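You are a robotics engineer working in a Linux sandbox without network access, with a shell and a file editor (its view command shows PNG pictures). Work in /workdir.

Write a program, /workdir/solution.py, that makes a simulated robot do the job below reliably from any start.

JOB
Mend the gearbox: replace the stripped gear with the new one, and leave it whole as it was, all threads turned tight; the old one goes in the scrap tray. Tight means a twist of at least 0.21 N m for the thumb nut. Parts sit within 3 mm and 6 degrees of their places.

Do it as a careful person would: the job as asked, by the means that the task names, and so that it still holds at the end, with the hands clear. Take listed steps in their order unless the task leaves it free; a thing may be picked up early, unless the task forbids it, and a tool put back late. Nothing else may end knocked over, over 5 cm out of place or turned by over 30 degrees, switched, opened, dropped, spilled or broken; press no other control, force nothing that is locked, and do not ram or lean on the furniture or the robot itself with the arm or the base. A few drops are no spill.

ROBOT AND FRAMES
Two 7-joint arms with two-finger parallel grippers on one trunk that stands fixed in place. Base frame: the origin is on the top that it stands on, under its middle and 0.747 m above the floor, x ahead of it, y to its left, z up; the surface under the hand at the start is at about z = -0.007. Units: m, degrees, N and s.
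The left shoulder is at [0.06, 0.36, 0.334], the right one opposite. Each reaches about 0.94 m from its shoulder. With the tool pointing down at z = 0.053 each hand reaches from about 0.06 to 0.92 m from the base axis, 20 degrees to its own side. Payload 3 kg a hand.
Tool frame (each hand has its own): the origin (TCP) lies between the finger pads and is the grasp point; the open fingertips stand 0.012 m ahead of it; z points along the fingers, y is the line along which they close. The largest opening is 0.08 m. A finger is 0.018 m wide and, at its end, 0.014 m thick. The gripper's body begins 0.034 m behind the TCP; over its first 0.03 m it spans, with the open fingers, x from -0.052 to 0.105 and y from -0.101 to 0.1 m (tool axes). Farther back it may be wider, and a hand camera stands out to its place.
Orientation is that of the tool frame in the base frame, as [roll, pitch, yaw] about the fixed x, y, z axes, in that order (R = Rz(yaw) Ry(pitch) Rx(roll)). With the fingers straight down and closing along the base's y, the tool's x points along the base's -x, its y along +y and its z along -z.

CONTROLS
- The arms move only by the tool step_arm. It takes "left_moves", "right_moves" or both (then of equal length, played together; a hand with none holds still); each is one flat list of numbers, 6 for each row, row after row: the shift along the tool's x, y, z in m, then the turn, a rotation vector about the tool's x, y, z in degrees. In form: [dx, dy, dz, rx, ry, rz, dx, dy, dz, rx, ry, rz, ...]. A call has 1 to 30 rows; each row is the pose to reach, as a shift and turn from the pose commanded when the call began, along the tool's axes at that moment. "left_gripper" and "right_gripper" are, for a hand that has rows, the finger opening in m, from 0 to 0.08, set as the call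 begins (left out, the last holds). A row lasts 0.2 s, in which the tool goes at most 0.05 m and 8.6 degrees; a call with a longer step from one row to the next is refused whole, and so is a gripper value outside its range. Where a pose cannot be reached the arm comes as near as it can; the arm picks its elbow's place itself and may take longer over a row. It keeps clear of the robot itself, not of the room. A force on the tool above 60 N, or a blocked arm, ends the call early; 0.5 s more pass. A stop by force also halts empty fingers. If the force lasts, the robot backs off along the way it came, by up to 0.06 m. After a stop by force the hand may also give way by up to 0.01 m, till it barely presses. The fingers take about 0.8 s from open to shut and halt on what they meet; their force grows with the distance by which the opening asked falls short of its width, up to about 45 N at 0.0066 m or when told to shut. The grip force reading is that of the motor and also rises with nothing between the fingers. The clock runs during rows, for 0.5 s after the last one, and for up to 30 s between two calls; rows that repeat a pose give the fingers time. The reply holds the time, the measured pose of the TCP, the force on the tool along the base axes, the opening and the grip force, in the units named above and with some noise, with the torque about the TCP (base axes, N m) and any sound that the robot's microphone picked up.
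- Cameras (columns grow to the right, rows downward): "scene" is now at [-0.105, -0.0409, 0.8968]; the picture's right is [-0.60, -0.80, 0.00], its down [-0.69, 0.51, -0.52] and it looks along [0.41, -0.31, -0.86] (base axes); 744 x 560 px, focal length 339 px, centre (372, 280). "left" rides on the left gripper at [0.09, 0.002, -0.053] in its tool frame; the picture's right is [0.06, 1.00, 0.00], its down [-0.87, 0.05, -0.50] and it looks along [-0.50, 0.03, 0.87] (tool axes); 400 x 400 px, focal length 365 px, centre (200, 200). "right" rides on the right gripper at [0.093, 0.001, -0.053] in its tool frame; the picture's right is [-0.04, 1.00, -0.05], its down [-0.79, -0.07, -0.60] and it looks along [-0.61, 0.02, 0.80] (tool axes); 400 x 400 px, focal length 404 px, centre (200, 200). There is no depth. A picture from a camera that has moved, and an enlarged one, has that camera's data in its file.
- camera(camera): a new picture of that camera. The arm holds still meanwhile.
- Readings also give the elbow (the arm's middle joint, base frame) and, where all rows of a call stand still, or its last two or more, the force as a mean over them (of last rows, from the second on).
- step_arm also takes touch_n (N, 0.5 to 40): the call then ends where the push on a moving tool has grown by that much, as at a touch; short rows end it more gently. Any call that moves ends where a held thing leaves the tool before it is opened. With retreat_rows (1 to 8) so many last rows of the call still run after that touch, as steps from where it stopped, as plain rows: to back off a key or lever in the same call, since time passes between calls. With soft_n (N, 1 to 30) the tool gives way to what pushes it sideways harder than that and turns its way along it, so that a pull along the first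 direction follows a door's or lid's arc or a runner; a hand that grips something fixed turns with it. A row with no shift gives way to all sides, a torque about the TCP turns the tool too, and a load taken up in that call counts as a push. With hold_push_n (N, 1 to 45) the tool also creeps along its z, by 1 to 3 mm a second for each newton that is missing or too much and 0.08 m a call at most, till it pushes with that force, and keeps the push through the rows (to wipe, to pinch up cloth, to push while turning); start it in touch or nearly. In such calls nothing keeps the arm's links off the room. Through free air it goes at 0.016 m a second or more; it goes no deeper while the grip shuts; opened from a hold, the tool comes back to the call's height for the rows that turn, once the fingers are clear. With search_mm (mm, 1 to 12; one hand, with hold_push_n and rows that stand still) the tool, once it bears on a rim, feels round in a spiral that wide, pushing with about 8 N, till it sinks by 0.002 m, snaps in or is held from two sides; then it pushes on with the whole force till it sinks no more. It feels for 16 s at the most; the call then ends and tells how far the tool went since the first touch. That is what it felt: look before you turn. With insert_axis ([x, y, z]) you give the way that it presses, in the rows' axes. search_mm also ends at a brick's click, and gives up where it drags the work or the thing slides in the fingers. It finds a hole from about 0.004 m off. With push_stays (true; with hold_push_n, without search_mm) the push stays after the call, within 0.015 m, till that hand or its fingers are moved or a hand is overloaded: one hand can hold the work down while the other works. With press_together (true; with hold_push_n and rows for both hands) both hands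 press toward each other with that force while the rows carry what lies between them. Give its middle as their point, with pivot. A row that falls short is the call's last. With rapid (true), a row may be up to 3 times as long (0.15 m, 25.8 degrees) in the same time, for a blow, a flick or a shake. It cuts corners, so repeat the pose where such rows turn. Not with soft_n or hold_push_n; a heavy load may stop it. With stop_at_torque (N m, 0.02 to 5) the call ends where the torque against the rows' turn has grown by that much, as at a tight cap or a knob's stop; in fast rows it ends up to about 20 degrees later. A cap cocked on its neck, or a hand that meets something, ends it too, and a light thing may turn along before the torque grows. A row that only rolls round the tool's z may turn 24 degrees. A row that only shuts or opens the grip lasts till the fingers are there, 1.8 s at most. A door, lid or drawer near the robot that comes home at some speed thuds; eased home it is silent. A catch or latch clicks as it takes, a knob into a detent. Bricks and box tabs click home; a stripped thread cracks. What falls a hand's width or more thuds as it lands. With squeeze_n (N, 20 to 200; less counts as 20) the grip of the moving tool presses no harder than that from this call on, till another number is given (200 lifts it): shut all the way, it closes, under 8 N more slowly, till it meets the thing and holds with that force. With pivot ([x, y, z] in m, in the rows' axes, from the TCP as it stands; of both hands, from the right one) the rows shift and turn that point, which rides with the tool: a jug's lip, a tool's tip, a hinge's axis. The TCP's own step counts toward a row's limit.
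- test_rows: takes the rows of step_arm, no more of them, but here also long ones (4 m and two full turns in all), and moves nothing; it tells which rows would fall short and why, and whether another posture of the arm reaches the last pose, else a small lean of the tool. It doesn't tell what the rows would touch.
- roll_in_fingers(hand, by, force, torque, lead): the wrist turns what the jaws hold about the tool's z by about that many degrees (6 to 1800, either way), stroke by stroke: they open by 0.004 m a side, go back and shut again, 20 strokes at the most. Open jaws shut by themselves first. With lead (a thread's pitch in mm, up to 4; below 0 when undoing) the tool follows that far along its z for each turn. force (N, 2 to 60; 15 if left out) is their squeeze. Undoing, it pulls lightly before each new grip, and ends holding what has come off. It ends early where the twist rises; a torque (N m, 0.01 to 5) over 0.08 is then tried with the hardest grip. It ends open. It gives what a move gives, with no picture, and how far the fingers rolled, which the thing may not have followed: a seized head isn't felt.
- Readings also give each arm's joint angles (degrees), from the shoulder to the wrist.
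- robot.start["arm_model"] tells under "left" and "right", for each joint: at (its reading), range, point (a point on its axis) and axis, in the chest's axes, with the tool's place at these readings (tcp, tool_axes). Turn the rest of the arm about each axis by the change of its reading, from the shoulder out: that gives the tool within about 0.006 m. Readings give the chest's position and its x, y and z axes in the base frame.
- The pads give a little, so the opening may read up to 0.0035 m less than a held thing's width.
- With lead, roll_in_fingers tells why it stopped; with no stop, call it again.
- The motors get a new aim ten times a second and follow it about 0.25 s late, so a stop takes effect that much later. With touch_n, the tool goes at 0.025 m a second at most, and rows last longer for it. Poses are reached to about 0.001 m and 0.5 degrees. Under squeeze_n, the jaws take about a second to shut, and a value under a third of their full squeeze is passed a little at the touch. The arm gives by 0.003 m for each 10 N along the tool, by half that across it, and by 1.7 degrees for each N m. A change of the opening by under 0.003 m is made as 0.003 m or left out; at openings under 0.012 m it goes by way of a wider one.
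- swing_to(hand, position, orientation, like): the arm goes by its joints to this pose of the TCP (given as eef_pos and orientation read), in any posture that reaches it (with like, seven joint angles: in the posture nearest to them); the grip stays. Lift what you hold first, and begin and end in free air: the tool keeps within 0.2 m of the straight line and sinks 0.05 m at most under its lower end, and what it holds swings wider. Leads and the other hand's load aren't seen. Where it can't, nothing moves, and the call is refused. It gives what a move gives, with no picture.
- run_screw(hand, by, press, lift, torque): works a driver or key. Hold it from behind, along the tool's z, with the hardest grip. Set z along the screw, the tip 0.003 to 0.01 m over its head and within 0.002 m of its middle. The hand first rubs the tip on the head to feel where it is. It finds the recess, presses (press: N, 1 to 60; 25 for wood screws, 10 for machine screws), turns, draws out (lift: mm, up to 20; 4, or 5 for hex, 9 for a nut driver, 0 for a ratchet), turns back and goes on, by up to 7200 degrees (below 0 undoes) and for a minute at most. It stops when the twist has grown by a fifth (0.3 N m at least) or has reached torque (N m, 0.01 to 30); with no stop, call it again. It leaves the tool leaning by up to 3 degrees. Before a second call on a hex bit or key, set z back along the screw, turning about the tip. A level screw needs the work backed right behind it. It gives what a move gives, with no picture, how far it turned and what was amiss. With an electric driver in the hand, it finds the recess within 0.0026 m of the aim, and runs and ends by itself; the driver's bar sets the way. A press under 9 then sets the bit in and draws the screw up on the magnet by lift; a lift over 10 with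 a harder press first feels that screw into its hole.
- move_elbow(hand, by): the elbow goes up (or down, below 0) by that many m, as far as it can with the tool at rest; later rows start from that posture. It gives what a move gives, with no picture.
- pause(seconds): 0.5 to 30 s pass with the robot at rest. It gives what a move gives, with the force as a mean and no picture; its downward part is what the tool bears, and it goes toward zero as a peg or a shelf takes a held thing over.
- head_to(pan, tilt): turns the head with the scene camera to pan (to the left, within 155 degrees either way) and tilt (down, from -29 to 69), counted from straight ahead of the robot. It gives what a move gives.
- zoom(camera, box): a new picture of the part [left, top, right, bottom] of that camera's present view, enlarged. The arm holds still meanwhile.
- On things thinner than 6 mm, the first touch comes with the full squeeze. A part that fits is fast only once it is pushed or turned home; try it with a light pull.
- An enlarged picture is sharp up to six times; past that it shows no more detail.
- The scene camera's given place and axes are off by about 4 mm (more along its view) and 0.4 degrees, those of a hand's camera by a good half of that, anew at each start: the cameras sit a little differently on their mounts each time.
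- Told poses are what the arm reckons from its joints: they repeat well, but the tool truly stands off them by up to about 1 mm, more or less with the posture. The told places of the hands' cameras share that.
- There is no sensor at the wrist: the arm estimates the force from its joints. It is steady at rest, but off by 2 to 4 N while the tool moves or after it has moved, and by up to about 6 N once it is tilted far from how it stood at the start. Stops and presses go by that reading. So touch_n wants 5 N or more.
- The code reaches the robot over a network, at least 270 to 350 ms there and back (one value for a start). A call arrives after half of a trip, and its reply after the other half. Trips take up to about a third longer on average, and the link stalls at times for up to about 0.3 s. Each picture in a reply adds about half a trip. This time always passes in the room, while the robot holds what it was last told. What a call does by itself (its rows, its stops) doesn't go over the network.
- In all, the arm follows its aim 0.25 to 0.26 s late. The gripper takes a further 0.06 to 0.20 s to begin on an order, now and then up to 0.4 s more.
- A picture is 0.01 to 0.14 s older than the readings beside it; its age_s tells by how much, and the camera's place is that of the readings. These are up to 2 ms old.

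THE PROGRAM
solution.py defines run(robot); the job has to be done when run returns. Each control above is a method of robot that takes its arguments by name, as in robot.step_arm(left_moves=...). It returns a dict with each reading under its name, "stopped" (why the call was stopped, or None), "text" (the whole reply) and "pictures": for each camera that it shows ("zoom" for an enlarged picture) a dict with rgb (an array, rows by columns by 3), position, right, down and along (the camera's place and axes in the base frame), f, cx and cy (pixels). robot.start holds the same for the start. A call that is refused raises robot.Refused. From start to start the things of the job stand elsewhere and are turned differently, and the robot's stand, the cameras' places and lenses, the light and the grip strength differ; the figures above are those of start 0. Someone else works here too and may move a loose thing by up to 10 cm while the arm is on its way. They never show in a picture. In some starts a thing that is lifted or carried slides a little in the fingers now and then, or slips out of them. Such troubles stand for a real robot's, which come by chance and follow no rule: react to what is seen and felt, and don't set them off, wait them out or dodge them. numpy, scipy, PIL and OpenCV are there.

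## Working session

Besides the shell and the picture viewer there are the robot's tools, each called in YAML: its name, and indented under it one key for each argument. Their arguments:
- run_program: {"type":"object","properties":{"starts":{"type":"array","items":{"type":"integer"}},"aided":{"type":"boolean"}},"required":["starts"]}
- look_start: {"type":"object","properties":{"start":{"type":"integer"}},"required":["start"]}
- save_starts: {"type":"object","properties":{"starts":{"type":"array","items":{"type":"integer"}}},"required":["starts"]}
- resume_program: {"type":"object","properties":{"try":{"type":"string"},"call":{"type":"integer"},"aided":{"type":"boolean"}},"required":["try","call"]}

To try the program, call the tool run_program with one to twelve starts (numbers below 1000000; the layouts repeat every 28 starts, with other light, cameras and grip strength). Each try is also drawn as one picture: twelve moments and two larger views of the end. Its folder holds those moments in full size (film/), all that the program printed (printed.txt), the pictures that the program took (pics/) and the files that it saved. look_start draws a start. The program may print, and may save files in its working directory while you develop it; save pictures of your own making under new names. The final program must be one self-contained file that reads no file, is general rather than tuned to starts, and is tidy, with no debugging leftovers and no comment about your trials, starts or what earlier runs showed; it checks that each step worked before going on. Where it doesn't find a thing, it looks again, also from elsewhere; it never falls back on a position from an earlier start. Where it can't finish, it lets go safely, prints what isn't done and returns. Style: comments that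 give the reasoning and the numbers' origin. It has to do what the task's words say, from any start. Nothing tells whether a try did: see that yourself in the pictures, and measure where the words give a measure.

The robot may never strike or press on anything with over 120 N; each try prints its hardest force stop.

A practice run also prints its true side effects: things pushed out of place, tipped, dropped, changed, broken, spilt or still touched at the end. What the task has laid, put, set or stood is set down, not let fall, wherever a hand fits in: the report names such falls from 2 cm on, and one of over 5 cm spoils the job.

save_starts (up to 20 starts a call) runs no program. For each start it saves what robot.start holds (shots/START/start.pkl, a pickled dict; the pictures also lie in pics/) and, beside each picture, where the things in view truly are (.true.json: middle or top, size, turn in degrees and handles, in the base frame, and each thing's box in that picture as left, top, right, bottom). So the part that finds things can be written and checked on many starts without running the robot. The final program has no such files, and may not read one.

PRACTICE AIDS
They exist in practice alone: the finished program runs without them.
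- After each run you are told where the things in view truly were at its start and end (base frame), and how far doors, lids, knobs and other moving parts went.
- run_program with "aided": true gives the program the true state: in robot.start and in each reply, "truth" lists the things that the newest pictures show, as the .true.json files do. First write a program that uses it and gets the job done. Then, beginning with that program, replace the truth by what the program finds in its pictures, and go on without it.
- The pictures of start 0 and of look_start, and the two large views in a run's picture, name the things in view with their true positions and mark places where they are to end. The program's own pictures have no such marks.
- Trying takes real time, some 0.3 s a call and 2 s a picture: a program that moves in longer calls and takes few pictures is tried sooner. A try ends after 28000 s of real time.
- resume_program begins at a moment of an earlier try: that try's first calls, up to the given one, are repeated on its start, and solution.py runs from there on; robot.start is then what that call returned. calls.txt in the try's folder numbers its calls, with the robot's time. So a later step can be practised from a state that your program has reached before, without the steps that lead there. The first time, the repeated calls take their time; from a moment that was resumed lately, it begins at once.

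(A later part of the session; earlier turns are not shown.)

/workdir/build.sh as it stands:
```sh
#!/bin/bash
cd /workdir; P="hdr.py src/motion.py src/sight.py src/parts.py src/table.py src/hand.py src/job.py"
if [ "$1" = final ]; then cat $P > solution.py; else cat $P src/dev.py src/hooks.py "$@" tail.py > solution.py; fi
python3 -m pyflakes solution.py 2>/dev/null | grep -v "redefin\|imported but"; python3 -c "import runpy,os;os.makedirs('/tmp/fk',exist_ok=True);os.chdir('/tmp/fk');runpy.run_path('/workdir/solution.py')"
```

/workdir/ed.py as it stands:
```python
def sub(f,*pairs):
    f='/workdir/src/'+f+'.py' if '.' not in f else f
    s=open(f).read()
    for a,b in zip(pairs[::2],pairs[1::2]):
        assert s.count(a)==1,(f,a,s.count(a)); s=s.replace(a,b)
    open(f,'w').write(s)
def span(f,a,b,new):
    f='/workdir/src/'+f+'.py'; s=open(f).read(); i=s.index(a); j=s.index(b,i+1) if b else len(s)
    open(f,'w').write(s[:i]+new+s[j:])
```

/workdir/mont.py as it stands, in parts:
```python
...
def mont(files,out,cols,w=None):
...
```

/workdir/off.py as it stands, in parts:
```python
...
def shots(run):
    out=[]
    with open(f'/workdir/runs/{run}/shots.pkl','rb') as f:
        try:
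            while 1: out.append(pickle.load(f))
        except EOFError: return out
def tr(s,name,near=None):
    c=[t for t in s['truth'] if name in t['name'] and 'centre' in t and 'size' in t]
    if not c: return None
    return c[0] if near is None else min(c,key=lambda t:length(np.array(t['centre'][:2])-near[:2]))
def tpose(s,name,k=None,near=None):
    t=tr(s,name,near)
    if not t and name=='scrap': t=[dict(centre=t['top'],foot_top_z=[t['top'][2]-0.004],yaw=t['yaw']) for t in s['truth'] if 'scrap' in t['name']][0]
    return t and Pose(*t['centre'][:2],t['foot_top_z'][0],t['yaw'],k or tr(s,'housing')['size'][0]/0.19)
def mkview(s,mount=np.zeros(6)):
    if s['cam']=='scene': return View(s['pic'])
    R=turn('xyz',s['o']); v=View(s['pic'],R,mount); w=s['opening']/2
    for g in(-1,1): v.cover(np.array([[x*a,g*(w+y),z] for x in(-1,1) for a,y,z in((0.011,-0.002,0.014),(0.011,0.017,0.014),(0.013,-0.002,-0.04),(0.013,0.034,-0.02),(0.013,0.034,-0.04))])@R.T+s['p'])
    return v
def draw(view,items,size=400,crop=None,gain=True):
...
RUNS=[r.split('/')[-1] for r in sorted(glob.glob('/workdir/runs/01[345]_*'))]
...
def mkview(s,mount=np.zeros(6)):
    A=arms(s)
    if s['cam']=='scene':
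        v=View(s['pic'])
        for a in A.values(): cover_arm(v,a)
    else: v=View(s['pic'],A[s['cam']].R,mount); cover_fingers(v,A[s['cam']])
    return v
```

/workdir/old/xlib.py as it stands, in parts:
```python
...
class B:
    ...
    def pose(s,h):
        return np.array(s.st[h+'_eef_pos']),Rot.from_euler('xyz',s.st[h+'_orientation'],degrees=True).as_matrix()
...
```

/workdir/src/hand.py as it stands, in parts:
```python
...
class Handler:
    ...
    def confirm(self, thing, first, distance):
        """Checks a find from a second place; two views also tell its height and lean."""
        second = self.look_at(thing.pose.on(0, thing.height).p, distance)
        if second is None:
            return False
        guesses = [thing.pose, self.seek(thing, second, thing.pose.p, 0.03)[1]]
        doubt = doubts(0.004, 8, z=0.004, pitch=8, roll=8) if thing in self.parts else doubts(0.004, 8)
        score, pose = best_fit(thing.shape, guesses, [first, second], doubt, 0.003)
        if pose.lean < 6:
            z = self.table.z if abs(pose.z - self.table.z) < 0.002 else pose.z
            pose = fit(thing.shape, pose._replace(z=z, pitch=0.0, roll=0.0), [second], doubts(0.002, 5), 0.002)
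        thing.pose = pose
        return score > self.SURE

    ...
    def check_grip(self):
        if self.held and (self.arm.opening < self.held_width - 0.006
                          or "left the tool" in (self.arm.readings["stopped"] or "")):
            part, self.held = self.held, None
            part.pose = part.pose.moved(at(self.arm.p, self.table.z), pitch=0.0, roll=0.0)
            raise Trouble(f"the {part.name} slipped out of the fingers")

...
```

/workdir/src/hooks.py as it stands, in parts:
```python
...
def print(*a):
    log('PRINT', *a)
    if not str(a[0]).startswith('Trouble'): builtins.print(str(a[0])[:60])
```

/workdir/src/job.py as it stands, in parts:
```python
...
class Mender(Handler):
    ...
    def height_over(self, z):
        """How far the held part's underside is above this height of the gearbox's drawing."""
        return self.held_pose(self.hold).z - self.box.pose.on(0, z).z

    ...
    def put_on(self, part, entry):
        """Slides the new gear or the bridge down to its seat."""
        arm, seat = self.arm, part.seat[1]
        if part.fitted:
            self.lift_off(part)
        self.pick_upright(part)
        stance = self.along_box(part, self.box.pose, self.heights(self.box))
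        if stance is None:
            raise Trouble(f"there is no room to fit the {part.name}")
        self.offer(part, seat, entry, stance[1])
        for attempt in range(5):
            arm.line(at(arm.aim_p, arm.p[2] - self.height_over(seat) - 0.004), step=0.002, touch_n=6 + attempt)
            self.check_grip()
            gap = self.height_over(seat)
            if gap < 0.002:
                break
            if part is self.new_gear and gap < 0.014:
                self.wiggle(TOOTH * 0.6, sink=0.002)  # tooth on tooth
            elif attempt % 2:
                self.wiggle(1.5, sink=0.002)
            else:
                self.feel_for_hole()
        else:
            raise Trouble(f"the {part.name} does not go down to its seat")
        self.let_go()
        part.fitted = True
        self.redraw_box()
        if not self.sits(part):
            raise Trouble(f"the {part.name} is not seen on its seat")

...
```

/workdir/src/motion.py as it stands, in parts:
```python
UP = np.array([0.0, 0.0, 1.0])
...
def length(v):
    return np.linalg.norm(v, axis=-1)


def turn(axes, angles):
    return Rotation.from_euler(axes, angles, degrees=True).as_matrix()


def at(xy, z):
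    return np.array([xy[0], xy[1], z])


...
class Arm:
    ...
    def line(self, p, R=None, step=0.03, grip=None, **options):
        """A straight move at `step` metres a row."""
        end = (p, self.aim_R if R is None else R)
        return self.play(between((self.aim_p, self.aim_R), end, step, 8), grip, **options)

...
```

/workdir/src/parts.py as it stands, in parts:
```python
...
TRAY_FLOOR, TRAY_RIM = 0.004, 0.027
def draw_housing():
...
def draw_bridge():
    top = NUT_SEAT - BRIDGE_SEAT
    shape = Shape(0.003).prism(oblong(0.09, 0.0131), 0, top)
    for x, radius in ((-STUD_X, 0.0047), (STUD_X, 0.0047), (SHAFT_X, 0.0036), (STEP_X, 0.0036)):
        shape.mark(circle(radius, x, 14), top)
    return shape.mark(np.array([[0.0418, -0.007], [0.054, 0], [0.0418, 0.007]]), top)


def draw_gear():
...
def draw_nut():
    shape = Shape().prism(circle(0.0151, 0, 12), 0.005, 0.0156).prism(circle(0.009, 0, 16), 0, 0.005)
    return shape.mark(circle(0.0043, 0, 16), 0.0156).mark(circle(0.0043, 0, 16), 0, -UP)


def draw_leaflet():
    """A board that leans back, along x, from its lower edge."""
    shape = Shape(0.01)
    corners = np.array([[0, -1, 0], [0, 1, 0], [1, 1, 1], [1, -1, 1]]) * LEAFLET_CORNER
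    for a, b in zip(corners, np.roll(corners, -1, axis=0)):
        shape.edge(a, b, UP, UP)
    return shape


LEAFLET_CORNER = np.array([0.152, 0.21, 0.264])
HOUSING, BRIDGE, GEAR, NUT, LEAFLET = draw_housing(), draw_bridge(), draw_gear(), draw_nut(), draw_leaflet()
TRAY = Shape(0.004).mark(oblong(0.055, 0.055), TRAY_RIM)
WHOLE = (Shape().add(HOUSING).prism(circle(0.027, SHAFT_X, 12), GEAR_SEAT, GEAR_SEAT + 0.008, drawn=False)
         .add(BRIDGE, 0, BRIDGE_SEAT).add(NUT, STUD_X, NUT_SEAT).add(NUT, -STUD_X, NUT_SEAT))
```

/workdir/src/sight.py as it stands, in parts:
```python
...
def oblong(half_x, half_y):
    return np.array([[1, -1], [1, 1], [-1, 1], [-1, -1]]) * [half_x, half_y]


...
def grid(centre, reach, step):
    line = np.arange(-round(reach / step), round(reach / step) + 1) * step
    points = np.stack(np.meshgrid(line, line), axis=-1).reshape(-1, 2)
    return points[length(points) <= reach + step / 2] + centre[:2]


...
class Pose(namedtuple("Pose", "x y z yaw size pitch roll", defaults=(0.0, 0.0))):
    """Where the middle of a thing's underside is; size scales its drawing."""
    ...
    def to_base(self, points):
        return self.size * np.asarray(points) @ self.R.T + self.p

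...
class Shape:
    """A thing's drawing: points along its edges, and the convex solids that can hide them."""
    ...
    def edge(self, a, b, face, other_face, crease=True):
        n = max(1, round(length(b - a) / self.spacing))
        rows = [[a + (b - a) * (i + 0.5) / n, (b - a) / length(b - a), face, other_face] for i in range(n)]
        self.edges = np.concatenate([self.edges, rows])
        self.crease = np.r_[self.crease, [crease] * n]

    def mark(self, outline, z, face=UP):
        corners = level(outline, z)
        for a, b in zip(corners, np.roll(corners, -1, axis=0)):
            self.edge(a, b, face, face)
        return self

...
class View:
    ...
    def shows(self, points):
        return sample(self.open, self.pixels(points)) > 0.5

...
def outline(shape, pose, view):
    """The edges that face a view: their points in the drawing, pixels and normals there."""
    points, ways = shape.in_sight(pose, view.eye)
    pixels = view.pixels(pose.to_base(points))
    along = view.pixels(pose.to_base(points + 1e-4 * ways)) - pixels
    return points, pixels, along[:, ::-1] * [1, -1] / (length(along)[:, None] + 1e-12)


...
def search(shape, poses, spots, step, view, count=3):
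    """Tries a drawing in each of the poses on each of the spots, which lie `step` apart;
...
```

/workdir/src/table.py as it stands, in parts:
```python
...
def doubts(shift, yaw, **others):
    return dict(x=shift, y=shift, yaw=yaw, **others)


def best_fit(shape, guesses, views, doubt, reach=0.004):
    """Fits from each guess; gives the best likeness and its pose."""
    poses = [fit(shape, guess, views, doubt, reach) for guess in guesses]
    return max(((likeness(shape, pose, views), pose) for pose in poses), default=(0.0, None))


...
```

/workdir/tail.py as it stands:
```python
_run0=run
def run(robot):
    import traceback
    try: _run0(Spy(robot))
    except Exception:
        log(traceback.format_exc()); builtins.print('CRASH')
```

```bash
cd /workdir && cat > t2.py <<'E'
from off import *
ims=[]
for r in ('016_start5','016_start9','016_start11'):
    for s in shots(r):
        if s['tag']=='find tray':
            print([t for t in s['truth'] if 'scrap' in t['name']])
            ims.append(draw(mkview(s),[(TRAY,tpose(s,'scrap',1.0))],460,1.5))
mont(ims,'v/a.png',3)
E
python3 t2.py | cut -c1-400 | sed -n '1p;3p;5p'
```

```text
[{'name': 'scrap tray', 'top': [0.423, -0.655, -0.003], 'size': [0.103, 0.103], 'yaw': 161.0}, {'name': 'scrap tray', 'centre': [0.423, -0.655, 0.007], 'size': [0.114, 0.114, 0.028], 'yaw': 161.0, 'tilt': 0, 'foot_top_z': [-0.007, 0.021]}]
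[{'name': 'scrap tray', 'top': [0.503, -0.549, -0.003], 'size': [0.097, 0.097], 'yaw': -79.0}, {'name': 'scrap tray', 'centre': [0.503, -0.549, 0.007], 'size': [0.106, 0.106, 0.028], 'yaw': -79.0, 'tilt': 0, 'foot_top_z': [-0.007, 0.021]}]
[{'name': 'scrap tray', 'top': [0.315, -0.654, 0.003], 'size': [0.1, 0.1], 'yaw': 16.0}, {'name': 'scrap tray', 'centre': [0.315, -0.654, 0.013], 'size': [0.11, 0.11, 0.028], 'yaw': 16.0, 'tilt': 0, 'foot_top_z': [-0.001, 0.027]}]
```

View /workdir/v/a.png

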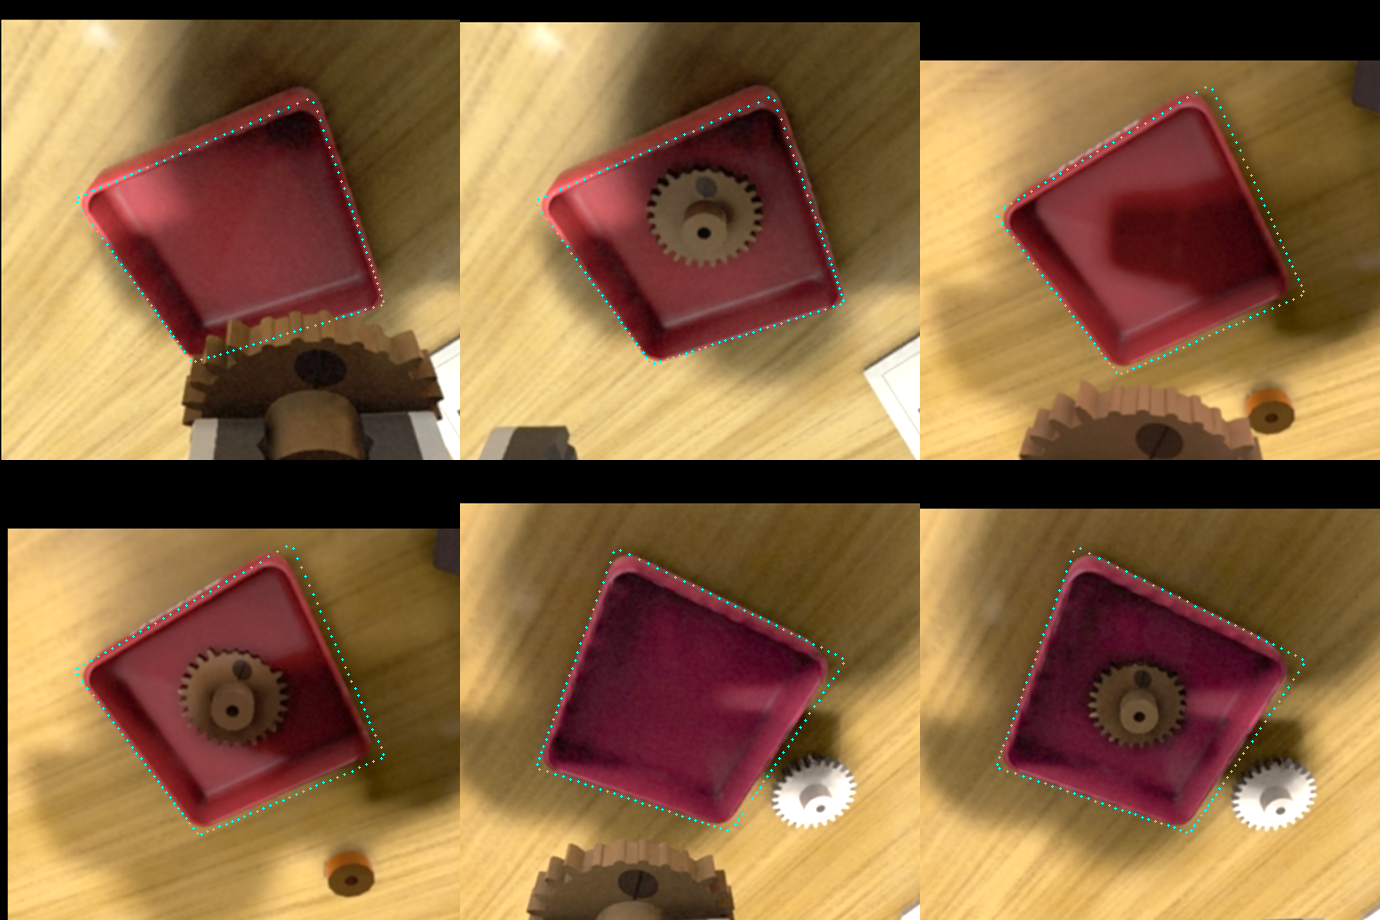

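```bash
cd /workdir && cat > t2.py <<'E'
import off
from off import *
from multiprocessing import Pool
cv2.setNumThreads(1)
def mk(foot,inner):
    shape=Shape(0.004)
    for R in turn('z',np.array([[0],[90],[180],[270]])):
        wall=R@[1,0,-(0.055-foot)/0.027]
        for half,z,face in((0.055,0.027,UP),(foot,0,-UP)): shape.edge(R@[half,-0.045,z],R@[half,0.045,z],wall,face,False)
        if inner: shape.edge(R@[inner,-0.045,.028],R@[inner,0.045,.028],UP,UP)
    return shape
C=[TRAY,mk(.055,0),mk(.052,0),mk(.050,0),mk(.052,.051)]
def one(r):
    S=shots(r); t=tr(S[-1],'scrap'); out=[]
    if not t: return []
    T=Pose(*t['centre'][:2],t['foot_top_z'][0],t['yaw'],t['size'][0]/.11)
    for s in S:
        if s['tag'] not in('tile','sweep','find tray'): continue
        v=mkview(s)
        if v.shows(T.to_base(TRAY.edges[:,0])).mean()<.9: continue
        row=[]
        for sh in C:
            g=[p for _,p in search(sh,[T._replace(size=k,yaw=T.yaw+a) for k in(.96,1,1.04) for a in(-3,3)],grid(T.xy,.03,.004),.004,v)]
            sc,p=best_fit(sh,g,[v],doubts(.005,5,size=.03)); row.append([sc,1000*length(p.xy-T.xy),abs(p.size-T.size)*100] if p else [0,50,10])
        out.append((s['cam']=='scene',row))
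    return out
o=sum(Pool(2).map(one,RUNS+['016_start5','016_start9','016_start11']),[])
for c in(0,1):
    a=np.array([r for k,r in o if k==c]); print(len(a)); print(np.c_[np.percentile(a[...,0],[3,50],axis=0).T,np.percentile(a[...,1],[50,95],axis=0).T,np.percentile(a[...,2],[50,95],axis=0).T].round(2))
E
python3 t2.py
```

```text
20
[[ 0.44  0.68  1.69  9.63  3.8   5.78]
 [ 0.54  0.75  3.23  7.53  3.66  8.63]
 [ 0.57  0.76  2.8   6.25  2.66  5.85]
 [ 0.6   0.76  1.53  6.02  2.87  5.35]
 [ 0.33  0.49  3.68 17.86  1.75  9.8 ]]
12
[[ 0.61  0.69  7.79 14.14  2.38  3.95]
 [ 0.58  0.8   5.79 10.44  2.91  4.86]
 [ 0.6   0.75  6.66 12.53  1.56  8.19]
 [ 0.59  0.79  7.31 10.32  1.34  4.56]
 [ 0.43  0.56  7.47 14.98  1.17  5.85]]
```

```bash
cd /workdir && cat > t.py <<'E'
from ed import *
sub('parts','TRAY = Shape(0.004).mark(oblong(0.055, 0.055), TRAY_RIM)\n','TRAY, LEAFLET = draw_tray(), draw_leaflet()\n',
'HOUSING, BRIDGE, GEAR, NUT, LEAFLET = draw_housing(), draw_bridge(), draw_gear(), draw_nut(), draw_leaflet()','HOUSING, BRIDGE, GEAR, NUT = draw_housing(), draw_bridge(), draw_gear(), draw_nut()',
'def draw_leaflet','''def draw_tray():
    """All of one colour, it shows well only in outline."""
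    shape = Shape(0.004)
    for angle in range(0, 360, 90):
        R = turn("z", angle)
        for half, z, face in ((0.055, TRAY_RIM, UP), (0.05, 0, -UP)):
            shape.edge(R @ [half, -0.045, z], R @ [half, 0.045, z], R @ [1, 0, -0.18], face, crease=False)
    return shape


def draw_leaflet''')
sub('hand','z = self.table.z if abs(pose.z - self.table.z) < 0.002 else pose.z','z = self.table.z if pose.z < self.table.z + 0.0025 else pose.z')
span('job','        for attempt in range(5):\n            arm.line(at(arm.aim_p, arm.p[2] - self.height_over(seat)','            if part is self.new_gear and gap','''        for attempt in range(7):
            arm.line(at(arm.aim_p, arm.p[2] - self.height_over(seat) - 0.004), step=0.002, touch_n=6 + attempt)
            self.check_grip()
            gap = self.height_over(seat)
            if gap < 0.003:  # whatever it may catch on is 7 mm or more above the seat
                break
''')
E
python3 t.py; ./build.sh && echo ok
```

```text
ok
```

run_program:
  starts: [11,34,41,2,25,18,7,4,26,12]
  aided: true

```text
start 11: the program ran to its end; ended at 1010 s after 401 calls; force stops 0; side effects: none; picture: runs/018_start11/film.png
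truly, at the start (base frame, m): gearbox housing middle [0.418, -0.32, 0.043], turned -96.0 degrees; step gear middle [0.419, -0.306, 0.048], turned -96.0 degrees; new gear middle [0.422, -0.649, 0.009], turned 94.0 degrees; gear bridge middle [0.418, -0.32, 0.069], turned -96.0 degrees; thumb nut middle [0.425, -0.25, 0.082], turned -96.0 degrees; thumb nut middle [0.411, -0.391, 0.085], turned -76.0 degrees; stripped gear middle [0.416, -0.34, 0.052], turned -96.0 degrees; scrap tray top [0.315, -0.654, 0.003], turned 16.0 degrees; gearbox leaflet middle [0.644, -0.461, 0.134], turned -84.0 degrees; scrap tray middle [0.315, -0.654, 0.013], turned 16.0 degrees; wheel motor middle [0.345, 0.183, 0.025], turned -86.0 degrees
truly, at the end (base frame, m): gearbox housing middle [0.419, -0.324, 0.043], turned -95.0 degrees; step gear middle [0.42, -0.31, 0.048], turned -94.0 degrees; new gear middle [0.418, -0.344, 0.052], turned -178.0 degrees; gear bridge middle [0.419, -0.324, 0.069], turned -95.0 degrees; thumb nut middle [0.425, -0.254, 0.082], turned 117.0 degrees; thumb nut middle [0.413, -0.395, 0.082], turned 160.0 degrees; stripped gear middle [0.312, -0.654, 0.013], turned 167.0 degrees; scrap tray top [0.315, -0.654, 0.003], turned 16.0 degrees
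truly, parts that move: motor pinion turns from 0 (shut) to 360 (open) degrees: -0 at the start, -0 to -0 on the way, 0 at the end
The gearbox is mended.

start 34: the program ran to its end; ended at 239 s after 90 calls; force stops 0; side effects: none; picture: runs/018_start34/film.png
truly, at the start (base frame, m): gearbox housing middle [0.215, 0.199, 0.036], turned -70.0 degrees; step gear middle [0.21, 0.213, 0.041], turned -70.0 degrees; new gear middle [0.289, 0.03, 0.001], turned -4.0 degrees; gear bridge middle [0.215, 0.199, 0.063], turned -70.0 degrees; thumb nut middle [0.189, 0.268, 0.079], turned -116.0 degrees; thumb nut middle [0.241, 0.13, 0.079], turned 177.0 degrees; stripped gear middle [0.222, 0.18, 0.046], turned -70.0 degrees; scrap tray top [0.268, -0.11, -0.005], turned -30.0 degrees; gearbox leaflet middle [0.483, 0.274, 0.122], turned -73.0 degrees; scrap tray middle [0.268, -0.11, 0.005], turned -30.0 degrees
truly, at the end (base frame, m): gearbox housing middle [0.215, 0.199, 0.036], turned -70.0 degrees; step gear middle [0.21, 0.213, 0.041], turned -70.0 degrees; new gear middle [0.289, 0.03, 0.001], turned -4.0 degrees; gear bridge middle [0.215, 0.199, 0.063], turned -70.0 degrees; thumb nut middle [0.189, 0.268, 0.079], turned -116.0 degrees; thumb nut middle [0.241, 0.13, 0.079], turned 177.0 degrees; stripped gear middle [0.222, 0.18, 0.046], turned -70.0 degrees; scrap tray top [0.268, -0.11, -0.005], turned -30.0 degrees
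truly, parts that move: motor pinion turns from 0 (shut) to 360 (open) degrees: 0 at the start, 0 to 0 on the way, 0 at the end
Not done: making room to work; taking the first nut off; tak

start 41: the program ran to its end; ended at 963 s after 428 calls; force stops 1, the hardest at 60 N; side effects: none; picture: runs/018_start41/film.png
truly, at the start (base frame, m): gearbox housing middle [0.281, -0.274, 0.045], turned -50.0 degrees; step gear middle [0.271, -0.262, 0.05], turned -50.0 degrees; new gear middle [0.411, -0.208, 0.007], turned -179.0 degrees; gear bridge middle [0.281, -0.274, 0.074], turned -50.0 degrees; thumb nut middle [0.23, -0.213, 0.089], turned -50.0 degrees; thumb nut middle [0.332, -0.336, 0.089], turned -50.0 degrees; stripped gear middle [0.295, -0.291, 0.055], turned -50.0 degrees; scrap tray top [0.29, -0.488, 0.0], turned -106.0 degrees; gearbox leaflet middle [0.592, -0.14, 0.137], turned -92.0 degrees; scrap tray middle [0.29, -0.488, 0.011], turned -106.0 degrees
truly, at the end (base frame, m): gearbox housing middle [0.282, -0.273, 0.045], turned -51.0 degrees; step gear middle [0.272, -0.261, 0.05], turned -51.0 degrees; new gear middle [0.296, -0.29, 0.055], turned 144.0 degrees; gear bridge middle [0.282, -0.273, 0.074], turned -50.0 degrees; thumb nut middle [0.231, -0.212, 0.089], turned -136.0 degrees; thumb nut middle [0.332, -0.334, 0.089], turned -174.0 degrees; stripped gear middle [0.29, -0.486, 0.011], turned -83.0 degrees; scrap tray top [0.29, -0.488, 0.0], turned -106.0 degrees
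truly, parts that move: motor pinion turns from 0 (shut) to 360 (open) degrees: -0 at the start, -0 to -0 on the way, 0 at the end
The gearbox is mended.

start 2: the program ran to its end; ended at 917 s after 418 calls; force stops 0; side effects: none; picture: runs/018_start2/film.png
truly, at the start (base frame, m): gearbox housing middle [0.28, 0.199, 0.049], turned 35.0 degrees; step gear middle [0.266, 0.19, 0.054], turned 35.0 degrees; new gear middle [0.481, 0.365, 0.011], turned -62.0 degrees; gear bridge middle [0.28, 0.199, 0.078], turned 35.0 degrees; thumb nut middle [0.214, 0.153, 0.095], turned -172.0 degrees; thumb nut middle [0.345, 0.245, 0.093], turned 35.0 degrees; stripped gear middle [0.298, 0.212, 0.059], turned 35.0 degrees; scrap tray top [0.6, 0.584, 0.004], turned 57.0 degrees; gearbox leaflet middle [0.298, 0.66, 0.136], turned 39.0 degrees; scrap tray middle [0.6, 0.584, 0.014], turned 57.0 degrees
truly, at the end (base frame, m): gearbox housing middle [0.281, 0.199, 0.049], turned 35.0 degrees; step gear middle [0.268, 0.19, 0.054], turned 35.0 degrees; new gear middle [0.299, 0.212, 0.059], turned -174.0 degrees; gear bridge middle [0.281, 0.199, 0.078], turned 35.0 degrees; thumb nut middle [0.216, 0.153, 0.093], turned 63.0 degrees; thumb nut middle [0.346, 0.245, 0.093], turned -137.0 degrees; stripped gear middle [0.601, 0.583, 0.015], turned 163.0 degrees; scrap tray top [0.6, 0.584, 0.004], turned 57.0 degrees
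truly, parts that move: motor pinion turns from 0 (shut) to 360 (open) degrees: -0 at the start, -0 to -0 on the way, 0 at the end
The gearbox is mended.

start 25: the program ran to its end; ended at 1351 s after 576 calls; force stops 0; side effects: none; picture: runs/018_start25/film.png
truly, at the start (base frame, m): gearbox housing middle [0.219, -0.322, 0.044], turned -80.0 degrees; step gear middle [0.216, -0.308, 0.049], turned -80.0 degrees; gear bridge middle [0.219, -0.322, 0.072], turned -80.0 degrees; thumb nut middle [0.207, -0.249, 0.085], turned -80.0 degrees; thumb nut middle [0.231, -0.395, 0.088], turned -40.0 degrees; stripped gear middle [0.222, -0.343, 0.054], turned -80.0 degrees; scrap tray top [0.237, -0.685, 0.002], turned -111.0 degrees; scrap tray middle [0.237, -0.685, 0.012], turned -111.0 degrees; wheel motor middle [0.342, 0.27, 0.025], turned -96.0 degrees
truly, at the end (base frame, m): gearbox housing middle [0.219, -0.321, 0.044], turned -81.0 degrees; step gear middle [0.217, -0.306, 0.049], turned -86.0 degrees; new gear middle [0.222, -0.341, 0.054], turned 142.0 degrees; gear bridge middle [0.219, -0.321, 0.071], turned -81.0 degrees; thumb nut middle [0.207, -0.248, 0.085], turned 171.0 degrees; thumb nut middle [0.231, -0.394, 0.085], turned -107.0 degrees
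truly, parts that move: motor pinion turns from 0 (shut) to 360 (open) degrees: -0 at the start, -1.4 to 17.2 on the way, 13.1 at the end
The gearbox is mended.

start 18: the program ran to its end; ended at 989 s after 434 calls; force stops 0; side effects: none; picture: runs/018_start18/film.png
truly, at the start (base frame, m): gearbox housing middle [0.115, -0.175, 0.042], turned -111.0 degrees; step gear middle [0.12, -0.161, 0.047], turned -111.0 degrees; new gear middle [0.401, -0.213, 0.008], turned -18.0 degrees; gear bridge middle [0.115, -0.175, 0.069], turned -111.0 degrees; thumb nut middle [0.141, -0.108, 0.083], turned 37.0 degrees; thumb nut middle [0.089, -0.243, 0.084], turned 34.0 degrees; stripped gear middle [0.108, -0.194, 0.052], turned -111.0 degrees; scrap tray top [0.374, -0.423, 0.001], turned 156.0 degrees; gearbox leaflet middle [0.582, -0.156, 0.128], turned -98.0 degrees; scrap tray middle [0.374, -0.423, 0.011], turned 156.0 degrees
truly, at the end (base frame, m): gearbox housing middle [0.114, -0.177, 0.042], turned -111.0 degrees; step gear middle [0.119, -0.163, 0.047], turned -111.0 degrees; new gear middle [0.107, -0.195, 0.052], turned 72.0 degrees; gear bridge middle [0.114, -0.176, 0.069], turned -111.0 degrees; thumb nut middle [0.14, -0.109, 0.082], turned 128.0 degrees; thumb nut middle [0.089, -0.244, 0.082], turned 105.0 degrees; stripped gear middle [0.386, -0.422, 0.011], turned 129.0 degrees; scrap tray top [0.374, -0.423, 0.001], turned 156.0 degrees
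truly, parts that move: motor pinion turns from 0 (shut) to 360 (open) degrees: 0 at the start, 0 to 0 on the way, 0 at the end
The gearbox is mended.

start 7: the program ran to its end; ended at 986 s after 457 calls; force stops 1, the hardest at 60 N; side effects: none; picture: runs/018_start7/film.png
truly, at the start (base frame, m): gearbox housing middle [0.265, -0.357, 0.044], turned -155.0 degrees; step gear middle [0.279, -0.351, 0.049], turned -155.0 degrees; new gear middle [0.342, -0.505, 0.007], turned 144.0 degrees; gear bridge middle [0.265, -0.357, 0.072], turned -155.0 degrees; thumb nut middle [0.334, -0.325, 0.086], turned 80.0 degrees; stripped gear middle [0.246, -0.366, 0.054], turned -155.0 degrees; gearbox leaflet middle [0.583, -0.268, 0.121], turned -89.0 degrees
truly, at the end (base frame, m): gearbox housing middle [0.264, -0.357, 0.044], turned -155.0 degrees; step gear middle [0.278, -0.35, 0.049], turned -155.0 degrees; new gear middle [0.245, -0.366, 0.054], turned -30.0 degrees; gear bridge middle [0.263, -0.357, 0.071], turned -155.0 degrees; thumb nut middle [0.333, -0.325, 0.085], turned 35.0 degrees; thumb nut middle [0.196, -0.389, 0.085], turned -42.0 degrees; stripped gear middle [0.364, -0.631, 0.011], turned 3.0 degrees; scrap tray top [0.363, -0.631, 0.001], turned -85.0 degrees
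truly, parts that move: motor pinion turns from 0 (shut) to 360 (open) degrees: 0 at the start, 0 to 0 on the way, -0 at the end
The gearbox is mended.

start 4: the program ran to its end; ended at 207 s after 90 calls; force stops 0; side effects: none; picture: runs/018_start4/film.png
truly, at the start (base frame, m): gearbox housing middle [0.289, 0.188, 0.042], turned -144.0 degrees; step gear middle [0.301, 0.196, 0.047], turned -144.0 degrees; new gear middle [0.253, -0.04, 0.007], turned 134.0 degrees; gear bridge middle [0.289, 0.188, 0.069], turned -144.0 degrees; thumb nut middle [0.349, 0.231, 0.084], turned 173.0 degrees; thumb nut middle [0.229, 0.144, 0.084], turned -161.0 degrees; stripped gear middle [0.272, 0.176, 0.052], turned -144.0 degrees; scrap tray top [0.179, -0.207, 0.0], turned 26.0 degrees; gearbox leaflet middle [0.534, 0.107, 0.127], turned -80.0 degrees; scrap tray middle [0.179, -0.207, 0.01], turned 26.0 degrees
truly, at the end (base frame, m): gearbox housing middle [0.178, 0.216, 0.042], turned -72.0 degrees; step gear middle [0.173, 0.231, 0.047], turned -70.0 degrees; new gear middle [0.253, -0.04, 0.007], turned 134.0 degrees; gear bridge middle [0.177, 0.217, 0.069], turned -72.0 degrees; thumb nut middle [0.155, 0.286, 0.084], turned -115.0 degrees; thumb nut middle [0.201, 0.146, 0.084], turned -62.0 degrees; stripped gear middle [0.184, 0.197, 0.052], turned -70.0 degrees; scrap tray top [0.179, -0.207, 0.0], turned 26.0 degrees
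truly, parts that move: motor pinion turns from 0 (shut) to 360 (open) degrees: 0 at the start, 0 to 0 on the way, 0 at the end
Not done: taking the first nut off; taking the second nut of

start 26: the program ran to its end; ended at 868 s after 374 calls; force stops 0; side effects: none; picture: runs/018_start26/film.png
truly, at the start (base frame, m): gearbox housing middle [0.401, -0.275, 0.036], turned -97.0 degrees; step gear middle [0.402, -0.26, 0.041], turned -97.0 degrees; new gear middle [0.218, -0.327, 0.0], turned -16.0 degrees; gear bridge middle [0.401, -0.275, 0.063], turned -97.0 degrees; thumb nut middle [0.41, -0.202, 0.076], turned -97.0 degrees; thumb nut middle [0.391, -0.348, 0.077], turned 37.0 degrees; stripped gear middle [0.398, -0.296, 0.045], turned -97.0 degrees; gearbox leaflet middle [0.604, -0.361, 0.123], turned -82.0 degrees; motor pinion middle [0.406, -0.229, 0.03], turned to -0.0 degrees (shut 0.0, open 360.0); scrap tray middle [0.24, -0.544, 0.003], turned 8.0 degrees
truly, at the end (base frame, m): gearbox housing middle [0.401, -0.272, 0.036], turned -104.0 degrees; step gear middle [0.404, -0.258, 0.041], turned -104.0 degrees; new gear middle [0.396, -0.292, 0.045], turned -20.0 degrees; gear bridge middle [0.401, -0.272, 0.063], turned -104.0 degrees; thumb nut middle [0.418, -0.201, 0.076], turned 121.0 degrees; thumb nut middle [0.383, -0.344, 0.076], turned 147.0 degrees; stripped gear middle [0.241, -0.545, 0.004], turned 141.0 degrees
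truly, parts that move: motor pinion turns from 0 (shut) to 360 (open) degrees: -0 at the start, -0 to -0 on the way, 0 at the end
The gearbox is mended.

start 12: the program ran to its end; ended at 1001 s after 438 calls; force stops 0; side effects: none; picture: runs/018_start12/film.png
truly, at the start (base frame, m): gearbox housing middle [0.34, -0.29, 0.045], turned -99.0 degrees; step gear middle [0.343, -0.273, 0.051], turned -99.0 degrees; new gear middle [0.275, -0.671, 0.006], turned -42.0 degrees; gear bridge middle [0.34, -0.29, 0.075], turned -99.0 degrees; thumb nut middle [0.353, -0.209, 0.093], turned -170.0 degrees; thumb nut middle [0.328, -0.371, 0.09], turned -99.0 degrees; stripped gear middle [0.337, -0.312, 0.056], turned -99.0 degrees; gearbox leaflet middle [0.547, -0.414, 0.134], turned -88.0 degrees; motor pinion middle [0.348, -0.239, 0.039], turned to 0.0 degrees (shut 0.0, open 360.0); scrap tray middle [0.259, -0.514, 0.009], turned -9.0 degrees
truly, at the end (base frame, m): gearbox housing middle [0.339, -0.289, 0.045], turned -99.0 degrees; step gear middle [0.342, -0.272, 0.051], turned -99.0 degrees; new gear middle [0.336, -0.311, 0.056], turned 94.0 degrees; gear bridge middle [0.34, -0.289, 0.075], turned -99.0 degrees; thumb nut middle [0.352, -0.208, 0.09], turned 13.0 degrees; thumb nut middle [0.326, -0.37, 0.09], turned 117.0 degrees; stripped gear middle [0.259, -0.516, 0.01], turned 126.0 degrees; scrap tray top [0.259, -0.514, -0.001], turned -9.0 degrees
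truly, parts that move: motor pinion turns from 0 (shut) to 360 (open) degrees: 0 at the start, 0 to 0 on the way, 0 at the end
The gearbox is mended.
```

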